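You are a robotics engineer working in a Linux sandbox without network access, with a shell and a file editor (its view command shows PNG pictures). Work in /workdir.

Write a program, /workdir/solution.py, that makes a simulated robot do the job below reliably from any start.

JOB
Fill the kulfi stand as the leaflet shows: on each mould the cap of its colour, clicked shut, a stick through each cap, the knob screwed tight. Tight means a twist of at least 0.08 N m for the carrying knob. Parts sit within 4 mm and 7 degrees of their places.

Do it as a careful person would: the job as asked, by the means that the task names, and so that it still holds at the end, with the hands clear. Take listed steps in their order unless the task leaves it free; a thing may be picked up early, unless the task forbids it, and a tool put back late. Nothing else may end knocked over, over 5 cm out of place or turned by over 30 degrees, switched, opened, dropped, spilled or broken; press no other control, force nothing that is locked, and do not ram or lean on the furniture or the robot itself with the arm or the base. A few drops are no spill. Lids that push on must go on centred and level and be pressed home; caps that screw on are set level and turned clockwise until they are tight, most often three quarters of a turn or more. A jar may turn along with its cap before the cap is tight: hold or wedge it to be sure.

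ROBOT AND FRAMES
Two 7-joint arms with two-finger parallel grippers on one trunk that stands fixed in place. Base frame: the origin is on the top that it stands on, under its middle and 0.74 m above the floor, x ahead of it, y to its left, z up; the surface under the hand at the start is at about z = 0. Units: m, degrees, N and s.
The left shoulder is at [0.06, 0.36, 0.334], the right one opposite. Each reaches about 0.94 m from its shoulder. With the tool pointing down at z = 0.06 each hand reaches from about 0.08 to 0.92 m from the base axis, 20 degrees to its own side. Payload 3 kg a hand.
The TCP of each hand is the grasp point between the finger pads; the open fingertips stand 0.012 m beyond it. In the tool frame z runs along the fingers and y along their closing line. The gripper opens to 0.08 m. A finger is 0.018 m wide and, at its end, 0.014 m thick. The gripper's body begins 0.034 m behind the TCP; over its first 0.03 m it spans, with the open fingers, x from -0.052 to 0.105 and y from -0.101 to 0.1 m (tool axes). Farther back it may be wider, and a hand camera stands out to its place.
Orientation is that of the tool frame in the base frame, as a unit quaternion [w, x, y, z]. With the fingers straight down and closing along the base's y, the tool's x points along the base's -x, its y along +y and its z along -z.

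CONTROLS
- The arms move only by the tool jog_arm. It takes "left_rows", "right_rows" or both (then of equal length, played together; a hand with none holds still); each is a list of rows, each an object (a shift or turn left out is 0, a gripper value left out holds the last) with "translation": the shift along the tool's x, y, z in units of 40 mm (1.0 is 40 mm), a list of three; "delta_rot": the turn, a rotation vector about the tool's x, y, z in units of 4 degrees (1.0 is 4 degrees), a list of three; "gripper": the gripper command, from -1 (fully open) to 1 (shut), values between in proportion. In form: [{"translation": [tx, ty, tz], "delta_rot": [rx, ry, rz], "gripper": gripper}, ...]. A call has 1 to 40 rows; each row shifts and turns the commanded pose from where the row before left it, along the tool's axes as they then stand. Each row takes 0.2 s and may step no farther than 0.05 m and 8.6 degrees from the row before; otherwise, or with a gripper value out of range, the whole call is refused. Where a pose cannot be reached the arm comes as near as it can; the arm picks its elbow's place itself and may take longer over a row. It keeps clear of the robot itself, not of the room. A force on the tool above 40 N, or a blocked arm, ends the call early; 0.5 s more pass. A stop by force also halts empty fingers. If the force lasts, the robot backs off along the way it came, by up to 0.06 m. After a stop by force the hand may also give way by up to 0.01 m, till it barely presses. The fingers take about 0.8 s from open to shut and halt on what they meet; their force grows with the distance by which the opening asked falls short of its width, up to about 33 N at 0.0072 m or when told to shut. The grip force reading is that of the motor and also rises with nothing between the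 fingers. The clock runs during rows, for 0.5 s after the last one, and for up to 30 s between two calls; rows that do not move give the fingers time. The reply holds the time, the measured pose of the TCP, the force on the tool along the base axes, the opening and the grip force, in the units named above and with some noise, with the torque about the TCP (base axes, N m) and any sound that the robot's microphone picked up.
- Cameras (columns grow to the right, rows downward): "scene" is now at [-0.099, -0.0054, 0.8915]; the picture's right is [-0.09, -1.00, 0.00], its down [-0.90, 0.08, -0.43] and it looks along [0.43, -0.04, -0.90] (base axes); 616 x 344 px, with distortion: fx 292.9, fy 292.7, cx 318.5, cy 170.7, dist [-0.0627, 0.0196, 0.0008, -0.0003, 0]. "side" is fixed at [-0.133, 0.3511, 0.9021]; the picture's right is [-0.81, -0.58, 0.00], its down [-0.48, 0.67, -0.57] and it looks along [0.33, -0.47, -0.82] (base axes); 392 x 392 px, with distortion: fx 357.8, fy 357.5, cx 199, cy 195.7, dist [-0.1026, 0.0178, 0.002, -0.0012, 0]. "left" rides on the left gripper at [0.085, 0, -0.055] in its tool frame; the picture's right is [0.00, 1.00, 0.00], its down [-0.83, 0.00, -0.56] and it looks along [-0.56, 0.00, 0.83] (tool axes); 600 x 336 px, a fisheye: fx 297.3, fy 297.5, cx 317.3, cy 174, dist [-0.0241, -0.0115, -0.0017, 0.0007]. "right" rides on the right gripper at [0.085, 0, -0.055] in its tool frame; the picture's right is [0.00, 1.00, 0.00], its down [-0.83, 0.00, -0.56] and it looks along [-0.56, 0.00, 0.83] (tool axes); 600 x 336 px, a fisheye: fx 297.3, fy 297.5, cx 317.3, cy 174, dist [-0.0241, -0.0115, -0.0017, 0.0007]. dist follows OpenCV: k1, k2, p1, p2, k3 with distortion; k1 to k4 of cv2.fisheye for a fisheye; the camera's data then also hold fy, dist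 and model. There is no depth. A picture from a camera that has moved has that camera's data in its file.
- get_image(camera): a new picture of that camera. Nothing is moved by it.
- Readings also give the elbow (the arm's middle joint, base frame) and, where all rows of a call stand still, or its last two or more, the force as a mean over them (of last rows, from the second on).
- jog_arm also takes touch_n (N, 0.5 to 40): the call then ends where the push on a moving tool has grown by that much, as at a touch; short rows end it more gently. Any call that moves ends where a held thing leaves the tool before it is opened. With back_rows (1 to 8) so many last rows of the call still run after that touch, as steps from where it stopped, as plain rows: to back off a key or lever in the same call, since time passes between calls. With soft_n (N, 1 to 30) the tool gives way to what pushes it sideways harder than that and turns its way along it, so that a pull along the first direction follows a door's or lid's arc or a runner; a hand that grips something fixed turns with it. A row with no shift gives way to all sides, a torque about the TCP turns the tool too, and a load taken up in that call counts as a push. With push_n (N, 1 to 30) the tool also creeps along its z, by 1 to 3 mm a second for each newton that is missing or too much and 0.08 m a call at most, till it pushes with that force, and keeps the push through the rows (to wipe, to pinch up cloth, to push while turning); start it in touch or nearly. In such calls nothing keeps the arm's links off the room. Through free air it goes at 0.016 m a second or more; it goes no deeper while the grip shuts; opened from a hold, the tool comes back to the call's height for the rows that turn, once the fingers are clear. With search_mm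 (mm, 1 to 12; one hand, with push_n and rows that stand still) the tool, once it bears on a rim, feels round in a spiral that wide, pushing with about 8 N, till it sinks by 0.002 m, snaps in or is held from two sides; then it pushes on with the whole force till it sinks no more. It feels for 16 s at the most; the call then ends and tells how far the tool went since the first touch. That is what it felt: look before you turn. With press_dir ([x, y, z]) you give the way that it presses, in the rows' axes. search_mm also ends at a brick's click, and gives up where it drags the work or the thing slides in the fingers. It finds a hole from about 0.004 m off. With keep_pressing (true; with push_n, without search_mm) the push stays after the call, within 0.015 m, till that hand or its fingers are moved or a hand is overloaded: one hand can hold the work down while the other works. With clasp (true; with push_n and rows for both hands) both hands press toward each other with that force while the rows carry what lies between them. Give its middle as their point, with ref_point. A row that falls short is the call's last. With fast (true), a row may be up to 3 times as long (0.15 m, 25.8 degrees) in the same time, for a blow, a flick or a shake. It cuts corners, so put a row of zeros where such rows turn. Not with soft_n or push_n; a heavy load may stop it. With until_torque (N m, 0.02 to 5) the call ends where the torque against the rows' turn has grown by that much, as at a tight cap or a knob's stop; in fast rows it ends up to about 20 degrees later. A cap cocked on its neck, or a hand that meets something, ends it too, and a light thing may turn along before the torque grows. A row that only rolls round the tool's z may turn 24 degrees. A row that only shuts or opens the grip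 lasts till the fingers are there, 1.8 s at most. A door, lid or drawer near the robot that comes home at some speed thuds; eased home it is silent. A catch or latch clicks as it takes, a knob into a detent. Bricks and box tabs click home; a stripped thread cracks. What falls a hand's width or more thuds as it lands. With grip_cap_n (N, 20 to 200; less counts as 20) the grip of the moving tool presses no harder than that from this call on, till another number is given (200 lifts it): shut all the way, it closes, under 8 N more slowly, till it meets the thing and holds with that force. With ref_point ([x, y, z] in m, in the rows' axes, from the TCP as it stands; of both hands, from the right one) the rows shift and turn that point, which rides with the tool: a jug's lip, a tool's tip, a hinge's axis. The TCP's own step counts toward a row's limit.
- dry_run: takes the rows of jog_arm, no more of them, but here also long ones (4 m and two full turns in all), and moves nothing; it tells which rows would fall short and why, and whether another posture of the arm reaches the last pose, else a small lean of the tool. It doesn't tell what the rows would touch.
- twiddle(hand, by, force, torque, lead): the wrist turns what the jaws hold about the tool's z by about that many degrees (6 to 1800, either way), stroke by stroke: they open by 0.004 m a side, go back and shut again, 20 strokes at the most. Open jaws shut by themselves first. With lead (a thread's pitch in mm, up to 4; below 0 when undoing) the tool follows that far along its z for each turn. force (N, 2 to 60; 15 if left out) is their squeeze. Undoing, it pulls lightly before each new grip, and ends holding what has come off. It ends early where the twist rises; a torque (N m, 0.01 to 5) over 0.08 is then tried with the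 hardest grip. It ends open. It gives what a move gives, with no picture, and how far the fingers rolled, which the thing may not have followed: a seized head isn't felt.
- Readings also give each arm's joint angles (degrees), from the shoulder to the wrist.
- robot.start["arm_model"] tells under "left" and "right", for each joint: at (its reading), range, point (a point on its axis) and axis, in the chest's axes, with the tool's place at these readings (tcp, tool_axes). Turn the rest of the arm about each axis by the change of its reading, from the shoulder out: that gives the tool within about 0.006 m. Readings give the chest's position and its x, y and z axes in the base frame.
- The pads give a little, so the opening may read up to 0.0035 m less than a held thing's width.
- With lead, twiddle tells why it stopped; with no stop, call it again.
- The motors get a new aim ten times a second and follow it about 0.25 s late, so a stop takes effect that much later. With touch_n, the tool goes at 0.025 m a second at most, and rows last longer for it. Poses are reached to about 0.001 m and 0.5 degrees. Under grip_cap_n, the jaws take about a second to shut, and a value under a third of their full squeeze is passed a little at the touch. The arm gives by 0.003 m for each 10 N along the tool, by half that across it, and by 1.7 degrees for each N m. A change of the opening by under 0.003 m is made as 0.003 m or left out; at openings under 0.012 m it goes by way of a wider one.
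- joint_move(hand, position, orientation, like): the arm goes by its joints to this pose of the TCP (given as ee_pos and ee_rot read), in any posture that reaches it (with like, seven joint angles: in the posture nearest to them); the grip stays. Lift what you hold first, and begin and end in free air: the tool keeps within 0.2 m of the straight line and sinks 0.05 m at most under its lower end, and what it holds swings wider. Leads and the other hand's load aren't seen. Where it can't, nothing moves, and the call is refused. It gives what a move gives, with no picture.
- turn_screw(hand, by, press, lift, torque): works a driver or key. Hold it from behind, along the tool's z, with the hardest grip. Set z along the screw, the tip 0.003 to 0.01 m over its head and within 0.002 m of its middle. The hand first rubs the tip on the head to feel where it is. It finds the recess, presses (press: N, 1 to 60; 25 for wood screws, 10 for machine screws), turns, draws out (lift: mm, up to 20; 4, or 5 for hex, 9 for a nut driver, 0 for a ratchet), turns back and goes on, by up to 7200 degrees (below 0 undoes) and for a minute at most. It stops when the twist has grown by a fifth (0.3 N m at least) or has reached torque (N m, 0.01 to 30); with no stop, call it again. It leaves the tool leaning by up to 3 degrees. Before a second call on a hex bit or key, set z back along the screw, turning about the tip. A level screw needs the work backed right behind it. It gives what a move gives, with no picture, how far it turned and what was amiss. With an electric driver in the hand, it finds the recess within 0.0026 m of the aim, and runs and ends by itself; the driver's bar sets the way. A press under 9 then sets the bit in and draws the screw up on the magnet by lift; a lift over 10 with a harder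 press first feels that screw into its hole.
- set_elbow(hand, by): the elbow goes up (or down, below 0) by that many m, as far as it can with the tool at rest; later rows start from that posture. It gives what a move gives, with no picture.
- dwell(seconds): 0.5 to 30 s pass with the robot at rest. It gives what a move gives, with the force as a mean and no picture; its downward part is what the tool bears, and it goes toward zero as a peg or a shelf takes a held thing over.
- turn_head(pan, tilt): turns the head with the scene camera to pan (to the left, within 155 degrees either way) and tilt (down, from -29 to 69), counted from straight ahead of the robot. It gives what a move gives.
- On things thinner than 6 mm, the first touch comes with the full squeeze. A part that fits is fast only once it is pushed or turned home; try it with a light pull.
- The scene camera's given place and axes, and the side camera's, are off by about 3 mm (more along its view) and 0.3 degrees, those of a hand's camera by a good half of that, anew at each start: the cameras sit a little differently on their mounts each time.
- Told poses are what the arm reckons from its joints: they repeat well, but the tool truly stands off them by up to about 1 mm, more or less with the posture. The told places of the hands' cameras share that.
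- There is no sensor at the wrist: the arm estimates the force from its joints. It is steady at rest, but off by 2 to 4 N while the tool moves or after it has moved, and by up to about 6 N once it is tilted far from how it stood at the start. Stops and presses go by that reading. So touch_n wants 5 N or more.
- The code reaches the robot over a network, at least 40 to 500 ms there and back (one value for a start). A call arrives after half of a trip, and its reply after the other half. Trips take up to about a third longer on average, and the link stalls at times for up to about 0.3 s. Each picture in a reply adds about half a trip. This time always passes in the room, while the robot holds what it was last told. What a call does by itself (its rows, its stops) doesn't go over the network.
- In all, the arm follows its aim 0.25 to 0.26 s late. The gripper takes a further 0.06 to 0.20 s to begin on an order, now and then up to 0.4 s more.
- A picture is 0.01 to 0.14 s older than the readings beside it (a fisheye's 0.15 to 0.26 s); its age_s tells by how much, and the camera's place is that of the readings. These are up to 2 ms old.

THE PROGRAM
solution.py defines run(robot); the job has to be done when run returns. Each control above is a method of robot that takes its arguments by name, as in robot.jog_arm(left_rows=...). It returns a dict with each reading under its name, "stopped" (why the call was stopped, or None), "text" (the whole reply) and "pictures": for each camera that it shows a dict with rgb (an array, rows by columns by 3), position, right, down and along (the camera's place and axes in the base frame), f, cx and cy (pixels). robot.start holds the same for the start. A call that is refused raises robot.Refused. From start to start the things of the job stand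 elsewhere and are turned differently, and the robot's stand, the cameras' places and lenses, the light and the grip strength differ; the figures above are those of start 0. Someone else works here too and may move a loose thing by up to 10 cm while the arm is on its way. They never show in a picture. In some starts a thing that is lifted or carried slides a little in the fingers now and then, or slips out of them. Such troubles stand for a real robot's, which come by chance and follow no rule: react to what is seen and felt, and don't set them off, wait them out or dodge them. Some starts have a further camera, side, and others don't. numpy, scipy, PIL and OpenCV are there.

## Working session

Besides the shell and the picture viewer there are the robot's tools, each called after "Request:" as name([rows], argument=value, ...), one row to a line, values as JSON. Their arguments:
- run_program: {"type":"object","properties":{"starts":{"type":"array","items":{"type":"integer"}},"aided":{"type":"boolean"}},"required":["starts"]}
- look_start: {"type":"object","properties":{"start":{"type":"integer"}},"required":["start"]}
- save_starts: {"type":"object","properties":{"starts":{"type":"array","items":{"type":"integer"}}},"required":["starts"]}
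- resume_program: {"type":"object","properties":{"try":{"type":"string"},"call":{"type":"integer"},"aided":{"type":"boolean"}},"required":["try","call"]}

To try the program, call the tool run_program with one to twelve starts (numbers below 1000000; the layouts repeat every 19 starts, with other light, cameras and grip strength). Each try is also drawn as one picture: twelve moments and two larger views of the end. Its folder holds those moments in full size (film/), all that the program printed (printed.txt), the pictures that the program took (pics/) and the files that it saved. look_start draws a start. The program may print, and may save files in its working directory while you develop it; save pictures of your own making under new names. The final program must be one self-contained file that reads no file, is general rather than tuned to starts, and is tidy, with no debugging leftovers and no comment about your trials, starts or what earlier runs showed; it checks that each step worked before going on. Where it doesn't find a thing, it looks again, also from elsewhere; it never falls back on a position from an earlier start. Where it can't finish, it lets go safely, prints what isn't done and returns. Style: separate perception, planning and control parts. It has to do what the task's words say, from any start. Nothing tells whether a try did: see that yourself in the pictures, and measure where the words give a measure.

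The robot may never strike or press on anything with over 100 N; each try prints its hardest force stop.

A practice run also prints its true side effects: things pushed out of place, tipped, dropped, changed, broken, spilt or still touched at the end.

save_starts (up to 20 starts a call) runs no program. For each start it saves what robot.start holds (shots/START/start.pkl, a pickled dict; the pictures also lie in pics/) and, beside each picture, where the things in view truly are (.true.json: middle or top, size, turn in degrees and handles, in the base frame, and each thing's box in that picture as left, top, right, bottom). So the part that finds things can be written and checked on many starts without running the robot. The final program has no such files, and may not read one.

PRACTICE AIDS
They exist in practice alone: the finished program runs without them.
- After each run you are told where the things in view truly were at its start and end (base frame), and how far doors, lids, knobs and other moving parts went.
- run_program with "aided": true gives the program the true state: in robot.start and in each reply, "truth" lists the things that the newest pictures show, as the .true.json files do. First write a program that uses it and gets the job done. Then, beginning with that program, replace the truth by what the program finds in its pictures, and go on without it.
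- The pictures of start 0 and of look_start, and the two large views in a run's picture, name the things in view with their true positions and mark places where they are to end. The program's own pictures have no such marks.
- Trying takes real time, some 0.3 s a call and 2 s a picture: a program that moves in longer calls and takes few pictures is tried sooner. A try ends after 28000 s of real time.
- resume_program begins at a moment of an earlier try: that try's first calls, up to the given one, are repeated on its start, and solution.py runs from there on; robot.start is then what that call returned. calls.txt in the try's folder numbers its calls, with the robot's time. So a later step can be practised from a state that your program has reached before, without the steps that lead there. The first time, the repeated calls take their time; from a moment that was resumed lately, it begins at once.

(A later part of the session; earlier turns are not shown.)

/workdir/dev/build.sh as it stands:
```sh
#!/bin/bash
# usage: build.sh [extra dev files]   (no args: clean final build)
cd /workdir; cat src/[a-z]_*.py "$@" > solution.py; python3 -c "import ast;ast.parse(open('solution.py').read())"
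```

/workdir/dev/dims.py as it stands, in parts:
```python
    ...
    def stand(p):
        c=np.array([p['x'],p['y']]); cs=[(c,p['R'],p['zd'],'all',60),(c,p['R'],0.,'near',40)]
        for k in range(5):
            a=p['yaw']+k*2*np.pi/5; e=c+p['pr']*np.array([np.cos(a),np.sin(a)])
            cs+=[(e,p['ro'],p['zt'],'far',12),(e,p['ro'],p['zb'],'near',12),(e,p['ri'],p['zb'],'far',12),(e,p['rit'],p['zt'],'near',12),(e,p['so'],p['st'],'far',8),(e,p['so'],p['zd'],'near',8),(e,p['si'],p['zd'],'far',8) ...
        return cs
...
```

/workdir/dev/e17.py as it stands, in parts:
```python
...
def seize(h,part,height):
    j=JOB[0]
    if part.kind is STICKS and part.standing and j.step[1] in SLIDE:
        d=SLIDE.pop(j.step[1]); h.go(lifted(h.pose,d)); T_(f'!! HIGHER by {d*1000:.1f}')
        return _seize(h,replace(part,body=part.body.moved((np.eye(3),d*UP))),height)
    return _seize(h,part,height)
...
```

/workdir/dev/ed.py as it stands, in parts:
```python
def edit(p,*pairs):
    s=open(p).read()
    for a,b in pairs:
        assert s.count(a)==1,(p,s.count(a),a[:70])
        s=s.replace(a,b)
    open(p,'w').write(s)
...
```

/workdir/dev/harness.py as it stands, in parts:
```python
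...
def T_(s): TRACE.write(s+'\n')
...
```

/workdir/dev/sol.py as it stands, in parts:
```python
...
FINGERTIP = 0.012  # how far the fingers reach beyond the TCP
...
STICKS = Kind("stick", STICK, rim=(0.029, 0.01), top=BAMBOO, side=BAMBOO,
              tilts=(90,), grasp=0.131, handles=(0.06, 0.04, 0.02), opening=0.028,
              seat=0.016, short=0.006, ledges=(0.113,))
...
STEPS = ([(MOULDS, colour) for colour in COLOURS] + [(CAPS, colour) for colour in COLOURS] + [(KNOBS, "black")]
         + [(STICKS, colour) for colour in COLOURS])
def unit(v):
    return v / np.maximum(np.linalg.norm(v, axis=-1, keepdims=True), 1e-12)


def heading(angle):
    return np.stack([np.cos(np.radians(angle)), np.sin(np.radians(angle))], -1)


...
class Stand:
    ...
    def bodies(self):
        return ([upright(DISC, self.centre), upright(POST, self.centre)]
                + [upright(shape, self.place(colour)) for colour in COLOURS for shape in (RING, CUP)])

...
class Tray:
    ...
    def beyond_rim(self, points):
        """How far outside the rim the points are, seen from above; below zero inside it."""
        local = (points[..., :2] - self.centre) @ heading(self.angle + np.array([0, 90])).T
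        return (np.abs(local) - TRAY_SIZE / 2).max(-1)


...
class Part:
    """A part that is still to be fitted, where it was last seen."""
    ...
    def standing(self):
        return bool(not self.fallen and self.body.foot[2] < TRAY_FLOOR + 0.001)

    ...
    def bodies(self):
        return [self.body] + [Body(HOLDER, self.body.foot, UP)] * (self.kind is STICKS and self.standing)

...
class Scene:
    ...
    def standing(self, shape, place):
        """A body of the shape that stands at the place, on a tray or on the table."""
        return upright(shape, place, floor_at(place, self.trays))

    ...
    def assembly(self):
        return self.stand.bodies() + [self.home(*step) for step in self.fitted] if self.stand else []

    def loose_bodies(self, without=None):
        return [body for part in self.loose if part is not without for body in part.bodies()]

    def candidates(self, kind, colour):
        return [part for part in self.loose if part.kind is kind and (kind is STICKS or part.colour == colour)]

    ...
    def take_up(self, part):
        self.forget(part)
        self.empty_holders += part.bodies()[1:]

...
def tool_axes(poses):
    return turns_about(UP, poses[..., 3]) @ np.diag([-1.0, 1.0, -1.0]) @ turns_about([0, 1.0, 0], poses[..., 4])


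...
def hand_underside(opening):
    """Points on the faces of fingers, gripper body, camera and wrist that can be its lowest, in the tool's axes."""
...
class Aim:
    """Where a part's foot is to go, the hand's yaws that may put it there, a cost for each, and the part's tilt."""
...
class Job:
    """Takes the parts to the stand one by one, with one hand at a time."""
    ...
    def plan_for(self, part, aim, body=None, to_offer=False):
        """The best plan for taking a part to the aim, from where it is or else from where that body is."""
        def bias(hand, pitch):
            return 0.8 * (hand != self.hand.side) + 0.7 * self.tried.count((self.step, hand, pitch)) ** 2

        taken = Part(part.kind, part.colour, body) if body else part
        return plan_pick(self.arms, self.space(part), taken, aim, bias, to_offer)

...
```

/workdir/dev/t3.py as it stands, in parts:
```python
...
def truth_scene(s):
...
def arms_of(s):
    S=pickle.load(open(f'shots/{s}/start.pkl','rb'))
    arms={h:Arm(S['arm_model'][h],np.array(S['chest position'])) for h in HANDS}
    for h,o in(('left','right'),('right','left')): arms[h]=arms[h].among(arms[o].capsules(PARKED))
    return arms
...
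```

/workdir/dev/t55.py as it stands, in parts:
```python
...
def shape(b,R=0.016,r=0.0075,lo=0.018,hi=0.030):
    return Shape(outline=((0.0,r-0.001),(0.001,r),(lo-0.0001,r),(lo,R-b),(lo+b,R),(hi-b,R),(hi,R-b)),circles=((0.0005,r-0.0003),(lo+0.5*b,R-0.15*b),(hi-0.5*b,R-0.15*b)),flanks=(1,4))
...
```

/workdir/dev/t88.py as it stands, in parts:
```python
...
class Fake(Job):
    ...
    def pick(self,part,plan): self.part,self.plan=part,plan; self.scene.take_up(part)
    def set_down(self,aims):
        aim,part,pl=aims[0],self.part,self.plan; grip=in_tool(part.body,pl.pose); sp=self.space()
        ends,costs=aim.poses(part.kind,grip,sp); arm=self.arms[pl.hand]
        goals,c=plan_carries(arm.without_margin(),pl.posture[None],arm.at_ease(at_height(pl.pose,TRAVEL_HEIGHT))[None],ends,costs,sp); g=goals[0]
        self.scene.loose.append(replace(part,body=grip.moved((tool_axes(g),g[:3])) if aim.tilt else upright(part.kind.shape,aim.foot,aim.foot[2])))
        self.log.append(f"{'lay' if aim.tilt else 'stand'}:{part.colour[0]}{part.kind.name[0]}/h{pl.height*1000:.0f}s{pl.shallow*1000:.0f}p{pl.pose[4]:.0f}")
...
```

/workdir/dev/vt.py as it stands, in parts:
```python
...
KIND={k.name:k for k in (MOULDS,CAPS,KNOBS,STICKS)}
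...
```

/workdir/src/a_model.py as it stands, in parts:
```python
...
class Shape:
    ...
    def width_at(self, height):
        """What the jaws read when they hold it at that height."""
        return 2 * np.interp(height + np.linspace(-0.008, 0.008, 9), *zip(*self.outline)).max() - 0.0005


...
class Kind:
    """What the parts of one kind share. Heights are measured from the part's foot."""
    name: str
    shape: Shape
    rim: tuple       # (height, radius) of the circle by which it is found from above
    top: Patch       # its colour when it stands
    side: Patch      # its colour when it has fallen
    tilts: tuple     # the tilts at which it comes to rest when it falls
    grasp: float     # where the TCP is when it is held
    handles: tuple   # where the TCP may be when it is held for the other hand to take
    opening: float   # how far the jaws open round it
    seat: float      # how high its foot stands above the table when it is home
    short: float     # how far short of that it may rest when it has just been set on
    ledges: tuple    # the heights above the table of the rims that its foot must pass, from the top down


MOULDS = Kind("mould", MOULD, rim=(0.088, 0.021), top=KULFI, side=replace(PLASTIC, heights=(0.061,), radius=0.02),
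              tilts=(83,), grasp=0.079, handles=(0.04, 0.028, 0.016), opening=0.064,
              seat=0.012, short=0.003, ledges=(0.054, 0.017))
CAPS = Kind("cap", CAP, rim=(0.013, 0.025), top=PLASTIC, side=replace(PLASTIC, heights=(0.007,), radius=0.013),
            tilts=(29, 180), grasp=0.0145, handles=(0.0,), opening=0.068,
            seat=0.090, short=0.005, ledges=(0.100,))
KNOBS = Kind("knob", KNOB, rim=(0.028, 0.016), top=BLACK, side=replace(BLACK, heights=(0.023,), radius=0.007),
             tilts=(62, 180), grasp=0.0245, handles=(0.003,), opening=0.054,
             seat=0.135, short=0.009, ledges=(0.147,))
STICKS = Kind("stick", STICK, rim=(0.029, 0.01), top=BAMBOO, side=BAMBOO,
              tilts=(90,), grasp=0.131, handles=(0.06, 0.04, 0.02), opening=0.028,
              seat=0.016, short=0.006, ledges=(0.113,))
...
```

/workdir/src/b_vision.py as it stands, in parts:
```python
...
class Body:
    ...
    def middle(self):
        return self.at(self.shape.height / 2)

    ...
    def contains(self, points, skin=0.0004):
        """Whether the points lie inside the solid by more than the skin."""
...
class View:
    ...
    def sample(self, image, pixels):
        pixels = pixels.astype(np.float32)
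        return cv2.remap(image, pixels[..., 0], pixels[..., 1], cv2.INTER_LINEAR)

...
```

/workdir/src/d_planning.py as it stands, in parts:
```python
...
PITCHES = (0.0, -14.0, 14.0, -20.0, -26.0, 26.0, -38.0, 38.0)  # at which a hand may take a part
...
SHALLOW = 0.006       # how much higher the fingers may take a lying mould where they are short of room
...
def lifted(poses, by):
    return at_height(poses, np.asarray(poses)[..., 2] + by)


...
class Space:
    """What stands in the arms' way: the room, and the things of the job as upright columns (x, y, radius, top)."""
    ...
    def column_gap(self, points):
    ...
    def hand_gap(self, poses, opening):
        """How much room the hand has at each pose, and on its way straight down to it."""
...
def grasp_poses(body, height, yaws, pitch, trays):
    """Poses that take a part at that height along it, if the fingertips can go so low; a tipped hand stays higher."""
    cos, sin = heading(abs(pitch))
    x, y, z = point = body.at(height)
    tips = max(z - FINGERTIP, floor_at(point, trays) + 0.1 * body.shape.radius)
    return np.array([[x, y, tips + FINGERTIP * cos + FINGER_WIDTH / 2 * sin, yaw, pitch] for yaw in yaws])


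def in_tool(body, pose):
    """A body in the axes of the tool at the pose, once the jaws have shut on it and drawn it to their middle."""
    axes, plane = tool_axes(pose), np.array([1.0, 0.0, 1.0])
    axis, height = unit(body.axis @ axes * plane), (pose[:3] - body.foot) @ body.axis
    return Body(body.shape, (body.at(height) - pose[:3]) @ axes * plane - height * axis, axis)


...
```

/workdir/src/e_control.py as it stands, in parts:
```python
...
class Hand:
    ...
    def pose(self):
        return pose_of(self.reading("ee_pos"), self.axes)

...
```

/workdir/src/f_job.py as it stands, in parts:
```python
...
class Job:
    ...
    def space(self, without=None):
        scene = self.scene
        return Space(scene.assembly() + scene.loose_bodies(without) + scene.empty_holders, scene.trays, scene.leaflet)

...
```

```bash
cd /workdir; export OMP_NUM_THREADS=1 OPENBLAS_NUM_THREADS=1; cat > dev/t95.py <<'E'
# how often a moved part has no room for the hand, and what would help
from vt import *
from t3 import arms_of, truth_scene
def moved(s,rng,kind,sc0={}):
    import copy
    if s not in sc0: sc0[s]=truth_scene(s)
    sc=copy.copy(sc0[s]); sc.loose=list(sc.loose); sc.fitted=[]; sc.empty_holders=[]
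    k=rng.choice([i for i,st in enumerate(STEPS) if st[0] is kind])
    for kd,c in STEPS[:k]:
        p=sc.candidates(kd,c)[0]; sc.take_up(p); sc.fitted.append((kd,c))
    part=sc.candidates(*STEPS[k])[0]; sc.take_up(part)
    for _ in range(200):
        at=part.body.foot[:2]+rng.uniform(0.05,0.1)*heading(rng.uniform(0,360))
        if Space(sc.assembly()+sc.loose_bodies()).column_gap(np.r_[at,-1.0][None]).min()<kind.shape.radius+0.003: continue
        if at[0]+kind.shape.radius>sc.leaflet[0]-0.01 or at[0]<0.19: continue
        if min(abs(t.beyond_rim(at)) for t in sc.trays)<kind.shape.radius: continue
        part=Part(kind,part.colour,sc.standing(kind.shape,at)); sc.loose.append(part); return sc,part,STEPS[k]
    return moved(s,rng,kind)
def best(sp,point,back,pitches,opening,low):
    out=-1
    for p in pitches:
        cos,sin=heading(abs(p)); yaws=np.arange(0,360,5.)
        poses=np.array([[*point,low+FINGERTIP*cos+0.009*sin,y,p] for y in yaws]); poses[:,:2]-=back(p)*heading(yaws)
        out=max(out,sp.hand_gap(poses,opening).max())
    return out
if __name__=='__main__':
    rng=np.random.default_rng(0); R=[]; kind=KIND[sys.argv[1]]; N=int(sys.argv[2])
    for n in range(N):
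        s=n%19; sc,part,_=moved(s,rng,kind); b=part.body
        sp=Space(sc.assembly()+[x for p in sc.loose if p.kind is STICKS for x in p.bodies()],sc.trays,sc.leaflet)
        row=[]
        for p in PITCHES:
            g=sp.hand_gap(grasp_poses(b,kind.grasp,np.arange(0,360,5.),p,sc.trays),kind.opening).max()
            row=[max(row+[g])]
            if g>0.004: break
        if row[0]<0.004:
            z=b.foot[2]+0.014
            row.append(best(sp,b.foot[:2],lambda p:-0.012*np.sin(np.radians(p)),PITCHES,0.03,z))
            row.append(best(sp,b.foot[:2],lambda p:0.004-0.012*np.sin(np.radians(p)),PITCHES,0.03,z))
            row.append(best(sp,b.foot[:2],lambda p:0.012,PITCHES,0.022,z))
            d=min(np.linalg.norm((q.body.foot-b.foot)[:2]) for q in sc.loose if q.kind is STICKS)
            print(s,part.colour,b.foot[:2].round(3),'stick %.3f stand %.3f'%(d,np.linalg.norm(b.foot[:2]-sc.stand.centre)),(np.array(row)*1000).round(),flush=True)
        R.append(row+[1]*(4-len(row)))
    print((np.array(R)<0.004).mean(0))
E
(timeout 500 python3 dev/t95.py mould 400 > /tmp/a1.txt 2>&1 &) ; timeout 500 python3 dev/t95.py cap 600 | tail -40; sleep 5; tail -8 /tmp/a1.txt; grep -n "def tool_axes" -B2 -A3 src/d_planning.py | head -3
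```

```text
10 purple [ 0.195 -0.311] stick 0.215 stand 0.444 [ 2.  9.  9. 15.]
6 purple [ 0.264 -0.447] stick 0.198 stand 0.479 [ 1. 15. 15. 20.]
7 pink [ 0.4  -0.02] stick 0.086 stand 0.138 [ 4. 10.  9.  8.]
14 pink [ 0.375 -0.277] stick 0.041 stand 0.190 [2. 5. 7. 9.]
7 purple [ 0.213 -0.3  ] stick 0.218 stand 0.425 [ 2. 12. 11. 18.]
10 pink [ 0.315 -0.015] stick 0.114 stand 0.125 [ 2. 10.  8.  6.]
3 yellow [ 0.43 -0.39] stick 0.039 stand 0.334 [ 2.  4.  7. 10.]
16 pink [ 0.38  -0.086] stick 0.043 stand 0.210 [ 2. 13. 17. 17.]
5 pink [ 0.394 -0.183] stick 0.045 stand 0.206 [ 4.  8.  9. 11.]
7 yellow [ 0.4   -0.118] stick 0.041 stand 0.231 [ 3.  6. 10. 12.]
12 purple [ 0.217 -0.359] stick 0.205 stand 0.441 [-1. 12. 11. 18.]
14 purple [ 0.226 -0.511] stick 0.212 stand 0.434 [ 1. 10. 10. 16.]
10 purple [ 0.195 -0.303] stick 0.215 stand 0.436 [ 1. 10. 11. 17.]
11 purple [ 0.223 -0.406] stick 0.217 stand 0.464 [ 2. 10. 10. 16.]
3 yellow [ 0.429 -0.386] stick 0.041 stand 0.330 [ 1.  4.  8. 10.]
7 white [ 0.282 -0.001] stick 0.182 stand 0.122 [ 1.  6.  9. 12.]
1 yellow [ 0.408 -0.325] stick 0.041 stand 0.327 [ 1.  4.  8. 11.]
17 yellow [ 0.406 -0.279] stick 0.042 stand 0.284 [ 2.  4.  8. 10.]
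14 yellow [ 0.386 -0.306] stick 0.040 stand 0.221 [ 1.  4.  7. 10.]
[0.0317 0.0033 0.     0.    ]
Traceback (most recent call last):
  File "/workdir/dev/t95.py", line 2, in <module>
    from vt import *
  File "/workdir/dev/vt.py", line 24, in <module>
    def logview(p,mount=CAMERA_MOUNT):
                        ^^^^^^^^^^^^
NameError: name 'CAMERA_MOUNT' is not defined
34-
35-
36:def tool_axes(poses):
```

```bash
cd /workdir; export OMP_NUM_THREADS=1 OPENBLAS_NUM_THREADS=1; cat runs/0[34]*/printed.txt | grep -o "[a-z]* is not where it was" | sort | uniq -c; rm -rf src_048; cp -r src src_048; grep -n "shallow\|SHALLOW\|backed_off\|seize" src/*.py dev/harness.py dev/e17.py; cat dev/ed.py; timeout 500 python3 dev/t95.py mould 300 | tail -8
```

```text
     23 cap is not where it was
      4 knob is not where it was
     12 mould is not where it was
      1 stand is not where it was
      1 stick is not where it was
src/d_planning.py:16:SHALLOW = 0.006       # how much higher the fingers may take a lying mould where they are short of room
src/d_planning.py:58:def backed_off(poses):
src/d_planning.py:289:    shallow: float = 0.0  # how far over the part's axis the TCP stays
src/d_planning.py:490:    """The ways to take a part, as (height, shallow, yaws, pitch); one that is to be offered keeps its top free."""
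src/d_planning.py:503:        holds += [(height, SHALLOW) for height in (kind.grasp, *handles[::2])]
src/d_planning.py:534:    options = [(bias(hand, pitch) + abs(pitch) / 10 + 0.7 * sidestep.any() + 2 * shallow / SHALLOW,
src/d_planning.py:535:                hand, sidestep, height, shallow, yaws, pitch)
src/d_planning.py:537:               for height, shallow, yaws, pitch in grasps_for(part, to_offer)]
src/d_planning.py:539:    for extra, hand, sidestep, height, shallow, yaws, pitch in sorted(options, key=lambda option: option[0]):
src/d_planning.py:542:        poses = lifted(grasp_poses(body, height, yaws, pitch, space.trays), shallow)
src/d_planning.py:556:            best = replace(plan, height=height, shallow=shallow)
src/d_planning.py:570:    costs = giver.follow(postures, [offers[index], backed_off(offers[index])], space)[1] + awkwardness(postures)
src/e_control.py:165:    def seize(self, part, height):
src/f_job.py:96:        plan.pose = lifted(grasp_poses(part.body, plan.height, [yaw], plan.pose[4], self.scene.trays)[0], plan.shallow)
src/f_job.py:112:        hand.seize(part, plan.height)
src/f_job.py:170:        giver.go(backed_off(giver.pose))
dev/e17.py:35:        lay,hold=[(1,(0.079,0.0)),(1,(0.079,SHALLOW)),(1,(0.04,SHALLOW)),(1,(0.016,SHALLOW)),(0,(0.079,SHALLOW)),(0,(0.04,SHALLOW))][RNG.integers(6)]
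dev/e17.py:45:_seize=Hand.seize
dev/e17.py:46:def seize(h,part,height):
dev/e17.py:50:        return _seize(h,replace(part,body=part.body.moved((np.eye(3),d*UP))),height)
dev/e17.py:51:    return _seize(h,part,height)
dev/e17.py:52:Hand.seize=seize
def edit(p,*pairs):
    s=open(p).read()
    for a,b in pairs:
        assert s.count(a)==1,(p,s.count(a),a[:70])
        s=s.replace(a,b)
    open(p,'w').write(s)
def between(p,a,b,new):
    s=open(p).read(); i=s.index(a); j=s.index(b,i) if b else len(s)
    open(p,'w').write(s[:i]+new+s[j:])
[0. 0. 0. 0.]
```

```bash
cd /workdir; export OMP_NUM_THREADS=1 OPENBLAS_NUM_THREADS=1; python3 - <<'E'
import sys; sys.path.insert(0,'dev')
from ed import *
edit('src/a_model.py',
("""    handles: tuple   # where the TCP may be when it is held for the other hand to take
""","""    shallow: float   # how much less deep the fingers may take it where they are short of room
    handles: tuple   # where the TCP may be when it is held for the other hand to take
"""),
("grasp=0.079, handles","grasp=0.079, shallow=0.006, handles"),
("grasp=0.0145, handles","grasp=0.0145, shallow=0.0135, handles"),
("grasp=0.0245, handles","grasp=0.0245, shallow=0.011, handles"),
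("grasp=0.131, handles","grasp=0.131, shallow=0.0, handles"))
edit('src/d_planning.py',
("SHALLOW = 0.006       # how much higher the fingers may take a lying mould where they are short of room\n",""),
("""def backed_off(poses):
    return poses - np.concatenate([0.07 * tool_axes""","""def backed_off(poses, by=0.07):
    return poses - np.concatenate([by * tool_axes"""),
("# how far over the part's axis the TCP stays","# how much less deep the fingers take it"),
("""        holds += [(height, SHALLOW) for height in (kind.grasp, *handles[::2])]
""","""        holds += [(height, kind.shallow) for height in (kind.grasp, *handles[::2])]
    if kind in (CAPS, KNOBS) and not part.fallen:
        holds += [(kind.grasp, kind.shallow)]
"""),
("2 * shallow / SHALLOW,","shallow / 0.003,"),
("poses = lifted(grasp_poses(body, height, yaws, pitch, space.trays), shallow)","poses = backed_off(grasp_poses(body, height, yaws, pitch, space.trays), shallow)"))
edit('src/e_control.py',
('''    def seize(self, part, height):
        """Shuts the jaws on a part at that height along it."""
        self.grip(0.0)
        self.held = Part(part.kind, part.colour, in_tool(part.body, self.pose))
        self.width = part.kind.shape.width_at(height)
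''','''    def seize(self, part):
        self.grip(0.0)
        grip = in_tool(part.body, self.pose)
        self.held, self.width = Part(part.kind, part.colour, grip), grip.shape.width_at(-grip.foot @ grip.axis)
'''))
edit('src/f_job.py',
("""        plan.pose = lifted(grasp_poses(part.body, plan.height, [yaw], plan.pose[4], self.scene.trays)[0], plan.shallow)
""","""        deep = grasp_poses(part.body, plan.height, [yaw], plan.pose[4], self.scene.trays)[0]
        plan.pose = backed_off(deep, plan.shallow)
"""),
("hand.seize(part, plan.height)","hand.seize(part)"))
E
cat dev/e17.py; cat dev/cfg17.py; sed -n 1,22p dev/t3.py
```

```text
# hook: drops moulds on lift/carry, forces ways of recovery, takes sticks too high
import os
START=int(os.getcwd().split('start')[-1]); RNG=np.random.default_rng(START)
DROPPED=set(); FORCED=set(); FORCE=[None]
WHICH=set(RNG.permutation(COLOURS)[:NDROP]); SLIDE={c:RNG.uniform(0.003,0.016) for c in RNG.permutation(COLOURS)[:NSLIDE]}
_pick=Job.pick
def pick(job,part,plan):
    if part.kind is MOULDS and part.standing and part.colour in WHICH-DROPPED and job.step==(MOULDS,part.colour):
        DROPPED.add(part.colour); job.grasp(part,plan); h=job.hand; u=RNG.uniform(0.04,0.12); p=h.pose
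        if RNG.random()<LEAN and abs(p[4])<1:
            st=job.scene.stand; b=np.degrees(np.arctan2(*(p[:2]-st.centre)[::-1]))+RNG.uniform(-25,25); r=RNG.uniform(0.118,0.145)
            h.leave(carry_height(MOULDS)); aim=Aim(np.r_[st.centre+r*heading(b),0.025],np.array([b+180+RNG.uniform(-20,20)]),np.zeros(1))
            if all(np.linalg.norm(q.body.foot[:2]-aim.foot[:2])>0.09 for q in job.scene.loose):
                job.carry([aim]); g=pose_for(h.held.body,aim.foot,h.pose[3]); g[4]=16; g[:3]=aim.foot-tool_axes(g)@h.held.body.foot
                h.go(at_height(g,0.2)); h.go(g); T_(f'DROP lean {part.colour} r {r:.3f}'); h.grip(0.08); h.rise(0.27); h.check_grip()
            u=0.1
        if u<0.18: h.leave(p[2]+u)
        else:
            h.leave(carry_height(MOULDS)); p=h.pose; p[:2]+=(u-0.18)/0.08*0.5*(job.scene.stand.place(part.colour)-p[:2])
            with suppress(Trouble): h.go(p)
        T_(f'DROP {part.colour} from {h.pose.round(3)}')
        h.jog([{'gripper':-0.6,'translation':[RNG.normal(0,0.1),RNG.normal(0,0.1),-0.1],'delta_rot':[RNG.normal(0,.8),RNG.normal(0,.8),0]}]*3); h.commanded=None; h.way_out=[]
        h.rise(0.27); h.check_grip()
    _pick(job,part,plan)
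Job.pick=pick
_gf=grasps_for
def grasps_for(part,to_offer):
    g=_gf(part,to_offer)
    return [x for x in g if x[:2]==FORCE[0]] if FORCE[0] and part.kind is MOULDS and part.fallen and not to_offer else g
_take=Job.take
def take(job,part,aim):
    if FORCING and part.kind is MOULDS and part.fallen and part.colour not in FORCED:
        FORCED.add(part.colour)
        lay,hold=[(1,(0.079,0.0)),(1,(0.079,SHALLOW)),(1,(0.04,SHALLOW)),(1,(0.016,SHALLOW)),(0,(0.079,SHALLOW)),(0,(0.04,SHALLOW))][RNG.integers(6)]
        FORCE[0]=hold
        try:
            T_(f'!! FORCE lay={lay} hold={hold}')
            ok=job.shift(part,lambda place:np.linalg.norm((place-part.body.middle)[:2])>0.05,as_it_lies=bool(lay))
            T_(f'!! FORCE result {ok}')
        finally: FORCE[0]=None
        if ok: part=job.scene.candidates(MOULDS,part.colour)[0]
    return _take(job,part,aim)
Job.take=take
_seize=Hand.seize
def seize(h,part,height):
    j=JOB[0]
    if part.kind is STICKS and part.standing and j.step[1] in SLIDE:
        d=SLIDE.pop(j.step[1]); h.go(lifted(h.pose,d)); T_(f'!! HIGHER by {d*1000:.1f}')
        return _seize(h,replace(part,body=part.body.moved((np.eye(3),d*UP))),height)
    return _seize(h,part,height)
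Hand.seize=seize
if ONLY_MOULDS:
    def do(job):
        job.get_ready(); job.survey()
        for colour in ROUNDS*[c for c in COLOURS for _ in range(TRIES_IN_A_ROW)]:
            if (MOULDS,colour) in job.faults: job.attempt(MOULDS,colour)
        job.faults={k:v for k,v in job.faults.items() if k[0] is MOULDS}
        job.hand.travel(PARKED,job.space())
    Job.do=do
NDROP=5; NSLIDE=0; FORCING=False; ONLY_MOULDS=True; LEAN=0.5
from vt import *
from tab2 import things
names=dict(mango=0,pista=1,rose=2,malai=3,jamun=4)
ROOM=pickle.load(open('/workdir/dev/room.pkl','rb'))
def truth_scene(s):
    T,st=things(s); sc=Scene(); sc.stand=Stand(np.array(T['kulfi']['centre'][:2]),(T['kulfi']['yaw']-90-144)%72+144.)
    for n,k in names.items(): sc.loose.append(Part(MOULDS,COLOURS[k],upright(MOULD,T[n]['centre'],T[n]['foot_top_z'][0])))
    for n in COLOURS: sc.loose.append(Part(CAPS,n,upright(CAP,T[n]['centre'],0.004)))
    y,p=np.array(T['yellow']['centre']),np.array(T['pink']['centre']); sc.loose.append(Part(KNOBS,'black',upright(KNOB,y+0.1035*unit(y-p),0.004)))
    for x in st: sc.loose.append(Part(STICKS,'bamboo',upright(STICK,x,0.004)))
    if s in ROOM: sc.trays=[Tray(*t) for t in ROOM[s][0]]; sc.leaflet=ROOM[s][1]
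    else:
        a=T['yellow']['yaw']+90; c=y[:2]+0.015*heading(a)-0.018*heading(a+90)
        sc.trays=[Tray(c,a),Tray(np.array([0.372,c[1]+0.597]),0.)]; sc.leaflet=np.array([0.552,c[1]+0.295])
    return sc
def arms_of(s):
    S=pickle.load(open(f'shots/{s}/start.pkl','rb'))
    arms={h:Arm(S['arm_model'][h],np.array(S['chest position'])) for h in HANDS}
    for h,o in(('left','right'),('right','left')): arms[h]=arms[h].among(arms[o].capsules(PARKED))
    return arms
def space_of(sc,part=None): return Space(sc.assembly()+sc.loose_bodies(part),sc.trays,sc.leaflet)
if __name__=='__main__':
```

```bash
cd /workdir; for r in 029 030 031 032 033 034 035 036 037 038 039 040 041 042 043 044 048; do n=$(ls -d runs/${r}_* 2>/dev/null | wc -l); h=$(grep -l "NDROP\|def drop\|RNG" runs/${r}_*/solution.py 2>/dev/null | wc -l); d=$(cat runs/${r}_*/printed.txt | grep "mould:" | grep -c "left the tool\|not between"); c=$(cat runs/${r}_*/printed.txt | grep -v "mould:" | grep -c "left the tool\|not between"); f=$(grep -l "Not done" runs/${r}_*/printed.txt | wc -l); echo "$r runs $n hooked $h moulddrops $d otherdrops $c failed $f"; done; grep "Not done" runs/04[23]_*/printed.txt | grep -v "its \(cap\|mould\)" | cut -c1-150
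```

```text
029 runs 12 hooked 0 moulddrops 4 otherdrops 1 failed 4
030 runs 10 hooked 0 moulddrops 0 otherdrops 0 failed 0
031 runs 1 hooked 1 moulddrops 0 otherdrops 0 failed 0
032 runs 1 hooked 1 moulddrops 0 otherdrops 0 failed 0
033 runs 4 hooked 4 moulddrops 0 otherdrops 0 failed 4
034 runs 12 hooked 12 moulddrops 0 otherdrops 0 failed 2
035 runs 12 hooked 0 moulddrops 2 otherdrops 0 failed 1
036 runs 8 hooked 8 moulddrops 3 otherdrops 1 failed 2
037 runs 8 hooked 8 moulddrops 1 otherdrops 0 failed 2
038 runs 2 hooked 0 moulddrops 2 otherdrops 0 failed 1
039 runs 8 hooked 0 moulddrops 0 otherdrops 0 failed 0
040 runs 4 hooked 4 moulddrops 0 otherdrops 0 failed 0
041 runs 4 hooked 4 moulddrops 2 otherdrops 0 failed 0
042 runs 5 hooked 5 moulddrops 1 otherdrops 0 failed 4
043 runs 12 hooked 0 moulddrops 4 otherdrops 0 failed 2
044 runs 1 hooked 0 moulddrops 0 otherdrops 0 failed 0
048 runs 12 hooked 0 moulddrops 3 otherdrops 1 failed 1
runs/042_start122/printed.txt:Not done: black knob (the knob is not to be seen)
runs/042_start122/printed.txt:Not done: white stick (the stick is not to be seen)
runs/042_start122/printed.txt:Not done: purple stick (the stick is not to be seen)
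runs/042_start125/printed.txt:Not done: yellow cap (there is no way to take the yellow cap)
runs/042_start127/printed.txt:Not done: white cap (there is no way to take the white cap)
runs/042_start130/printed.txt:Not done: black knob (the knob is not to be seen)
runs/042_start130/printed.txt:Not done: white stick (there is no way to take the bamboo stick)
runs/042_start130/printed.txt:Not done: purple stick (there is no way to take the bamboo stick)
runs/043_start202/printed.txt:Not done: green stick (there is no way to take the bamboo stick)
runs/043_start205/printed.txt:Not done: white mould (there is no way to take the white mould)
```

```bash
cd /workdir; export OMP_NUM_THREADS=1 OPENBLAS_NUM_THREADS=1; cat > dev/t96.py <<'E'
from t86 import *
def best(part,sp,heights,turns,pitches,opening,shallow=0.006,clear=0.003):
    out=-1; U=hand_underside(opening)
    for h in heights:
      for p in pitches:
        poses=backed_off(grasp_poses(part.body,h,part.body.bearing+np.add.outer([0,180],turns).ravel(),p,sp.trays),shallow)
        g=sp.hand_gap(poses,opening)
        for i in np.argsort(-g):
            if g[i]<=out: break
            pts=poses[i,:3]+U@tool_axes(poses[i]).T
            if not part.body.contains(pts,-clear).any(): out=g[i]; break
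        if out>0.008: return out
    return out
rng=np.random.default_rng(0); R=[]
for n in range(int(sys.argv[1])):
    s=n%19; sc,part,_=sample(s,rng); b=part.body
    if b.middle[0]<0.2: continue
    sp=Space(sc.assembly()+[x for p in sc.loose if p.kind is STICKS for x in p.bodies()],sc.trays,sc.leaflet)
    row=[best(part,sp,(0.04,0.016,0.079),[-5,0,5],PITCHES,0.064,clear=-0.002)]
    if row[0]<0.004:
        row+=[best(part,sp,(0.04,0.016,0.03),[-t,t],PITCHES,0.08) for t in (20,35,45,55)]
        row.append(max(sp.hand_gap(np.array([[*b.at(h)[:2],b.at(h)[2]+0.018+0.012,y,p] for y in range(0,360,15) for p in (0,-14,14,-26,26)]),0.0).max() for h in (0.02,0.045,0.07)))
        print(s,'st %.3f lf %.3f'%(np.linalg.norm(b.middle[:2]-sc.stand.centre),sc.leaflet[0]-b.middle[0]),round(b.bearing),(np.array(row)*1000).round(),flush=True)
    R.append(row+[1]*(6-len(row)))
R=np.array(R)>=0.004; print(len(R),[round(1-R[:,:k+1].any(1).mean(),3) for k in range(6)])
E
grep -n "def contains" -A8 src/b_vision.py; timeout 560 python3 dev/t96.py 400
```

```text
50:    def contains(self, points, skin=0.0004):
51-        """Whether the points lie inside the solid by more than the skin."""
52-        rel = points - self.foot
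53-        height = rel @ self.axis
54-        radius = np.sqrt(np.maximum((rel ** 2).sum(-1) - height ** 2, 0.0))
55-        heights, radii = zip(*self.shape.outline)
56-        hollow = (height > self.shape.bore[0]) & (radius < self.shape.bore[1] + skin)
57-        return ((height > heights[0] + skin) & (height < heights[-1] - skin)
58-                & (radius < np.interp(height, heights, radii) - skin) & ~hollow)
8 st 0.168 lf 0.037 116 [    3.    -7.    -1.    -1. -1000.    27.]
10 st 0.458 lf 0.028 -77 [  -20.    -6.     3.     2. -1000.    25.]
13 st 0.153 lf 0.055 -134 [   -0.    -1.     4.     3. -1000.    19.]
0 st 0.115 lf 0.201 -166 [   -8.     5.     6.     1. -1000.    22.]
7 st 0.110 lf 0.151 142 [   -1.    -0.    -1.     2. -1000.    29.]
18 st 0.182 lf 0.032 -110 [    1.   -14.    -2.     9. -1000.    31.]
14 st 0.126 lf 0.236 -24 [    3.     2.    -1.    -0. -1000.    28.]
17 st 0.363 lf 0.044 -102 [   -0.    -9.     3.     3. -1000.    31.]
18 st 0.137 lf 0.060 93 [    3.    -4.    -3.    -0. -1000.    27.]
18 st 0.166 lf 0.060 80 [    3.    10.    16.     7. -1000.    31.]
18 st 0.345 lf 0.036 65 [   -1.     6.     1.     0. -1000.    25.]
8 st 0.137 lf 0.169 -159 [    3.     3.    -0.     4. -1000.    32.]
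15 st 0.465 lf 0.064 72 [    3.     4.     9.    14. -1000.    27.]
0 st 0.296 lf 0.044 -98 [   -5.   -10.     3.     3. -1000.    31.]
0 st 0.115 lf 0.299 -112 [    2.     6.     9.     3. -1000.    27.]
4 st 0.242 lf 0.034 -104 [   -7.   -16.    -0.     7. -1000.    31.]
11 st 0.116 lf 0.046 -53 [  -10.    -1.     4.     6. -1000.    17.]
13 st 0.289 lf 0.057 -92 [    1.     3.     3.     3. -1000.    31.]
7 st 0.125 lf 0.106 137 [   -0.     9.     8.    15. -1000.    29.]
375 [np.float64(0.051), np.float64(0.037), np.float64(0.032), np.float64(0.027), np.float64(0.027), np.float64(0.0)]
```

```bash
cd /workdir; export OMP_NUM_THREADS=1 OPENBLAS_NUM_THREADS=1; cat > dev/e18.py <<'E'

# hook: stands caps and the knob close before the sticks, then lets the program take them
import os
START=int(os.getcwd().split('start')[-1]); RNG=np.random.default_rng(START); PUT=set()
_fetch=Job.fetch
def fetch(job,kind,colour):
    if kind in (CAPS,KNOBS) and (kind,colour) not in PUT and job.scene.candidates(kind,colour):
        PUT.add((kind,colour)); part=job.scene.candidates(kind,colour)[0]
        F=np.array([q.body.foot for q in job.scene.candidates(STICKS,None)]); F=F[np.argsort(F[:,1])]; u=unit(F[-1]-F[0]); n=np.array([-u[1],u[0],0])
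        for d in (0.032,0.034,0.036,0.038) if kind is CAPS else (0.027,0.03,0.034):
            place=F[1]+(RNG.integers(2)+0.5)*0.05*u+d*n; aim=Aim(place,np.degrees(np.arctan2(-n[1],-n[0]))+np.array([-4.0,0,4]),np.zeros(3))
            plan=job.plan_for(part,aim)
            if plan:
                T_(f'!! PUT {colour} {kind.name} at {place} d {d} shallow {plan.shallow} pitch {plan.pose[4]}'); job.pick(part,plan); job.set_down([aim]); break
    return _fetch(job,kind,colour)
Job.fetch=fetch
_grasp=Job.grasp
def grasp(job,part,plan):
    T_(f'!! GRASP {part.colour} {part.kind.name} shallow {plan.shallow} pitch {plan.pose[4]} cost {plan.cost:.1f}'); _grasp(job,part,plan)
Job.grasp=grasp
E
dev/build.sh dev/harness.py dev/e18.py; cat > dev/t97.py <<'E'
from t88 import *
from t95 import moved
rng=np.random.default_rng(int(sys.argv[2])); kind=KIND[sys.argv[1]]; t0=time.time(); n=0
while time.time()-t0<400:
    n+=1; s=n%19; sc,part,step=moved(s,rng,kind); b=part.body
    sp=Space(sc.assembly()+[x for p in sc.loose if p.kind is STICKS for x in p.bodies()],sc.trays,sc.leaflet)
    if any(sp.hand_gap(grasp_poses(b,kind.grasp,np.arange(0,360,5.),p,sc.trays),kind.opening).max()>0.004 for p in PITCHES): continue
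    j=Fake(sc,arms_of(s),step); t=time.time()
    try: j.fetch(*step); r='OK'
    except Trouble as e: r='FAIL'
    d=min(np.linalg.norm((q.body.foot-b.foot)[:2]) for q in sc.loose if q.kind is STICKS)
    print(n,s,part.colour,b.foot[:2].round(3),'stick %.3f stand %.3f'%(d,np.linalg.norm(b.foot[:2]-sc.stand.centre)),r,*j.log,f'{time.time()-t:.0f}s',flush=True)
print('of',n)
E
(timeout 560 python3 dev/t97.py knob 1 > /tmp/a1.txt 2>&1 &) ; sleep 3; timeout 560 python3 dev/t97.py cap 0; sleep 10; cat /tmp/a1.txt
```

```text
13 13 yellow [ 0.42  -0.141] stick 0.040 stand 0.205 OK take-upright 1s
20 1 purple [ 0.223 -0.403] stick 0.212 stand 0.443 OK take-upright 4s
69 12 yellow [ 0.385 -0.216] stick 0.044 stand 0.284 OK stand:yc/h14s14p-26 take-upright 5s
138 5 pink [ 0.402 -0.172] stick 0.042 stand 0.194 OK take-upright 2s
143 10 pink [ 0.307 -0.014] stick 0.121 stand 0.126 OK take-upright 3s
197 7 yellow [ 0.402 -0.225] stick 0.038 stand 0.335 FAIL stand:bk/h24s0p0 33s
199 9 purple [ 0.235 -0.425] stick 0.206 stand 0.471 OK take-upright 4s
210 1 pink [ 0.412 -0.193] stick 0.043 stand 0.195 OK take-upright 2s
230 2 pink [ 0.406 -0.294] stick 0.045 stand 0.206 OK take-upright 2s
234 6 pink [ 0.378 -0.18 ] stick 0.042 stand 0.196 OK take-upright 2s
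258 11 pink [ 0.395 -0.205] stick 0.041 stand 0.231 FAIL 12s
267 1 pink [ 0.435 -0.129] stick 0.078 stand 0.135 FAIL 11s
289 4 purple [ 0.257 -0.4  ] stick 0.207 stand 0.464 OK take-upright 6s
303 18 pink [ 0.405 -0.331] stick 0.040 stand 0.245 FAIL 7s
317 13 pink [ 0.422 -0.133] stick 0.039 stand 0.197 OK take-upright 1s
340 17 pink [ 0.402 -0.232] stick 0.042 stand 0.237 OK take-upright 2s
354 12 pink [ 0.384 -0.055] stick 0.095 stand 0.127 FAIL 9s
369 8 purple [ 0.242 -0.478] stick 0.217 stand 0.448 OK take-upright 3s
373 12 yellow [ 0.39  -0.217] stick 0.041 stand 0.285 OK stand:yc/h14s14p-26 take-upright 4s
375 14 yellow [ 0.385 -0.353] stick 0.044 stand 0.267 OK take-upright 1s
399 0 yellow [ 0.393 -0.323] stick 0.043 stand 0.249 OK take-upright 1s
438 1 pink [ 0.372 -0.117] stick 0.120 stand 0.122 OK take-upright 1s
452 15 pink [ 0.38  -0.181] stick 0.115 stand 0.128 OK take-upright 1s
485 10 yellow [ 0.372 -0.161] stick 0.042 stand 0.270 OK stand:yc/h14s14p-26 take-upright 4s
494 0 yellow [ 0.404 -0.371] stick 0.040 stand 0.299 FAIL stand:pc/h14s0p0 15s
561 10 yellow [ 0.374 -0.113] stick 0.040 stand 0.224 FAIL stand:pc/h14s0p0 26s
562 11 yellow [ 0.396 -0.257] stick 0.042 stand 0.283 OK take-upright 1s
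565 14 yellow [ 0.392 -0.403] stick 0.043 stand 0.318 FAIL stand:bk/h24s0p14 20s
570 0 pink [ 0.33  -0.201] stick 0.133 stand 0.122 OK take-upright 1s
679 14 pink [ 0.382 -0.305] stick 0.044 stand 0.219 OK take-upright 1s
692 8 yellow [ 0.41  -0.322] stick 0.043 stand 0.261 OK take-upright 1s
714 11 pink [ 0.387 -0.16 ] stick 0.045 stand 0.186 OK take-upright 1s
738 16 pink [ 0.392 -0.109] stick 0.041 stand 0.235 OK take-upright 1s
742 1 pink [ 0.433 -0.127] stick 0.081 stand 0.132 FAIL 9s
755 14 yellow [ 0.385 -0.359] stick 0.043 stand 0.273 OK take-upright 1s
810 12 pink [ 0.371 -0.062] stick 0.095 stand 0.130 OK take-upright 1s
815 17 yellow [ 0.407 -0.284] stick 0.039 stand 0.290 OK take-upright 1s
851 15 pink [ 0.415 -0.177] stick 0.096 stand 0.122 FAIL 8s
853 17 yellow [ 0.405 -0.28 ] stick 0.042 stand 0.285 OK take-upright 1s
884 10 pink [ 0.373 -0.112] stick 0.041 stand 0.223 OK take-upright 1s
941 10 pink [ 0.365 -0.077] stick 0.041 stand 0.187 OK take-upright 2s
943 12 pink [ 0.38  -0.145] stick 0.043 stand 0.213 OK take-upright 2s
953 3 pink [ 0.421 -0.245] stick 0.040 stand 0.189 OK take-upright 2s
963 13 pink [ 0.425 -0.161] stick 0.042 stand 0.225 OK take-upright 1s
969 0 purple [ 0.237 -0.529] stick 0.217 stand 0.462 OK take-upright 4s
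999 11 purple [ 0.234 -0.411] stick 0.206 stand 0.464 OK take-upright 4s
1007 0 pink [ 0.382 -0.287] stick 0.044 stand 0.212 OK take-upright 1s
1014 7 pink [ 0.401 -0.165] stick 0.038 stand 0.277 OK take-upright 1s
1032 6 purple [ 0.253 -0.451] stick 0.210 stand 0.486 OK take-upright 4s
1082 18 pink [ 0.395 -0.306] stick 0.043 stand 0.220 OK take-upright 1s
1094 11 yellow [ 0.386 -0.184] stick 0.041 stand 0.210 OK take-upright 1s
1131 10 pink [ 0.367 -0.089] stick 0.038 stand 0.199 OK take-upright 1s
1134 13 yellow [ 0.424 -0.213] stick 0.046 stand 0.277 OK take-upright 1s
1135 14 purple [ 0.224 -0.514] stick 0.215 stand 0.437 OK stand:pc/h14s14p38 take-upright 16s
1145 5 purple [ 0.232 -0.412] stick 0.205 stand 0.474 OK take-upright 4s
1161 2 pink [ 0.407 -0.289] stick 0.044 stand 0.201 OK take-upright 2s
1166 7 pink [ 0.398 -0.103] stick 0.039 stand 0.216 OK take-upright 1s
1169 10 pink [ 0.298 -0.009] stick 0.132 stand 0.125 OK take-upright 1s
1181 3 pink [ 0.375 -0.185] stick 0.112 stand 0.131 OK take-upright 1s
1227 11 pink [ 0.384 -0.181] stick 0.043 stand 0.207 OK take-upright 1s
1250 15 yellow [ 0.43  -0.287] stick 0.039 stand 0.233 FAIL stand:pc/h14s0p0 13s
1299 7 yellow [ 0.401 -0.166] stick 0.038 stand 0.277 OK stand:yc/h14s14p-26 take-upright 4s
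1325 14 yellow [ 0.381 -0.304] stick 0.044 stand 0.218 OK take-upright 2s
1371 3 pink [ 0.347 -0.166] stick 0.145 stand 0.122 OK stand:wc/h14s0p0 take-upright 11s
1390 3 purple [ 0.258 -0.48 ] stick 0.208 stand 0.446 OK take-upright 4s
1445 1 pink [ 0.335 -0.109] stick 0.152 stand 0.129 OK take-upright 1s
1485 3 pink [ 0.425 -0.239] stick 0.039 stand 0.183 OK take-upright 2s
1494 12 pink [ 0.34 -0.06] stick 0.117 stand 0.124 OK take-upright 1s
1520 0 pink [ 0.391 -0.223] stick 0.078 stand 0.152 OK take-upright 1s
1528 8 pink [ 0.406 -0.235] stick 0.040 stand 0.174 OK take-upright 1s
1530 10 pink [ 0.368 -0.01 ] stick 0.084 stand 0.122 FAIL 13s
1567 9 pink [ 0.37  -0.172] stick 0.046 stand 0.187 OK take-upright 2s
1591 14 pink [ 0.28  -0.211] stick 0.151 stand 0.131 OK take-upright 2s
1601 5 yellow [ 0.399 -0.276] stick 0.042 stand 0.298 OK take-upright 1s
1621 6 pink [ 0.377 -0.201] stick 0.040 stand 0.217 OK take-upright 2s
1635 1 pink [ 0.34  -0.109] stick 0.148 stand 0.127 OK stand:wc/h14s0p0 take-upright 12s
1637 3 pink [ 0.415 -0.237] stick 0.048 stand 0.181 OK take-upright 2s
1724 14 yellow [ 0.374 -0.283] stick 0.043 stand 0.196 OK take-upright 1s
1737 8 purple [ 0.242 -0.486] stick 0.218 stand 0.455 OK take-upright 4s
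1740 11 pink [ 0.384 -0.182] stick 0.043 stand 0.208 OK take-upright 1s
1809 4 purple [ 0.248 -0.402] stick 0.216 stand 0.469 OK take-upright 5s
1828 4 pink [ 0.393 -0.091] stick 0.102 stand 0.127 OK take-upright 1s
1835 11 pink [ 0.386 -0.184] stick 0.042 stand 0.210 OK take-upright 1s
1844 1 purple [ 0.224 -0.405] stick 0.211 stand 0.444 OK take-upright 4s
1875 13 pink [ 0.415 -0.132] stick 0.045 stand 0.195 OK take-upright 2s
of 1875
1 1 black [ 0.402 -0.401] stick 0.033 stand 0.403 OK take-upright 1s
5 5 black [ 0.405 -0.366] stick 0.037 stand 0.387 FAIL 18s
11 11 black [ 0.404 -0.378] stick 0.035 stand 0.405 OK take-upright 1s
19 0 black [ 0.412 -0.459] stick 0.038 stand 0.387 OK take-upright 1s
31 12 black [ 0.393 -0.312] stick 0.034 stand 0.380 FAIL 20s
38 0 black [ 0.414 -0.485] stick 0.037 stand 0.412 OK take-upright 1s
92 16 black [ 0.406 -0.293] stick 0.040 stand 0.418 OK take-upright 2s
98 3 black [ 0.438 -0.427] stick 0.032 stand 0.372 FAIL 18s
125 11 black [ 0.408 -0.346] stick 0.031 stand 0.372 FAIL 19s
138 5 black [ 0.402 -0.362] stick 0.038 stand 0.384 OK take-upright 1s
158 6 black [ 0.425 -0.376] stick 0.033 stand 0.394 FAIL 17s
183 12 black [ 0.393 -0.269] stick 0.036 stand 0.338 FAIL 17s
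193 3 black [ 0.43  -0.433] stick 0.042 stand 0.377 FAIL 15s
233 5 black [ 0.411 -0.423] stick 0.037 stand 0.444 OK take-upright 1s
235 7 black [ 0.399 -0.262] stick 0.036 stand 0.371 OK take-upright 1s
258 11 black [ 0.414 -0.407] stick 0.036 stand 0.433 OK take-upright 2s
260 13 black [ 0.436 -0.351] stick 0.032 stand 0.415 OK take-upright 1s
265 18 black [ 0.406 -0.433] stick 0.033 stand 0.347 FAIL 14s
280 14 black [ 0.399 -0.434] stick 0.032 stand 0.349 FAIL 13s
286 1 black [ 0.395 -0.411] stick 0.041 stand 0.414 OK take-upright 1s
297 12 black [ 0.383 -0.268] stick 0.045 stand 0.335 OK take-upright 1s
301 16 black [ 0.402 -0.238] stick 0.037 stand 0.364 OK take-upright 1s
302 17 black [ 0.408 -0.365] stick 0.038 stand 0.369 OK take-upright 1s
310 6 black [ 0.415 -0.381] stick 0.040 stand 0.398 OK take-upright 1s
317 13 black [ 0.426 -0.317] stick 0.044 stand 0.380 OK take-upright 2s
318 14 black [ 0.396 -0.447] stick 0.040 stand 0.362 FAIL 14s
324 1 black [ 0.409 -0.379] stick 0.037 stand 0.381 FAIL 15s
341 18 black [ 0.394 -0.488] stick 0.037 stand 0.402 FAIL 15s
358 16 black [ 0.407 -0.245] stick 0.035 stand 0.371 OK take-upright 1s
370 9 black [ 0.403 -0.392] stick 0.034 stand 0.400 OK take-upright 1s
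384 4 black [ 0.427 -0.377] stick 0.035 stand 0.410 OK take-upright 1s
399 0 black [ 0.424 -0.466] stick 0.033 stand 0.396 FAIL 14s
416 17 black [ 0.423 -0.429] stick 0.035 stand 0.435 OK take-upright 1s
423 5 black [ 0.405 -0.347] stick 0.031 stand 0.368 FAIL 16s
429 11 black [ 0.41  -0.359] stick 0.035 stand 0.385 FAIL 16s
436 18 black [ 0.395 -0.485] stick 0.038 stand 0.399 FAIL 15s
438 1 black [ 0.406 -0.39 ] stick 0.033 stand 0.392 FAIL 15s
452 15 black [ 0.431 -0.432] stick 0.036 stand 0.377 FAIL 14s
455 18 black [ 0.397 -0.469] stick 0.036 stand 0.383 FAIL 14s
458 2 black [ 0.42  -0.514] stick 0.036 stand 0.425 OK take-upright 1s
459 3 black [ 0.433 -0.386] stick 0.038 stand 0.331 FAIL 15s
464 8 black [ 0.421 -0.431] stick 0.040 stand 0.370 FAIL 15s
474 18 black [ 0.401 -0.485] stick 0.033 stand 0.399 FAIL 14s
490 15 black [ 0.428 -0.44 ] stick 0.037 stand 0.386 FAIL 15s
495 1 black [ 0.417 -0.376] stick 0.031 stand 0.378 FAIL 15s
of 495
```

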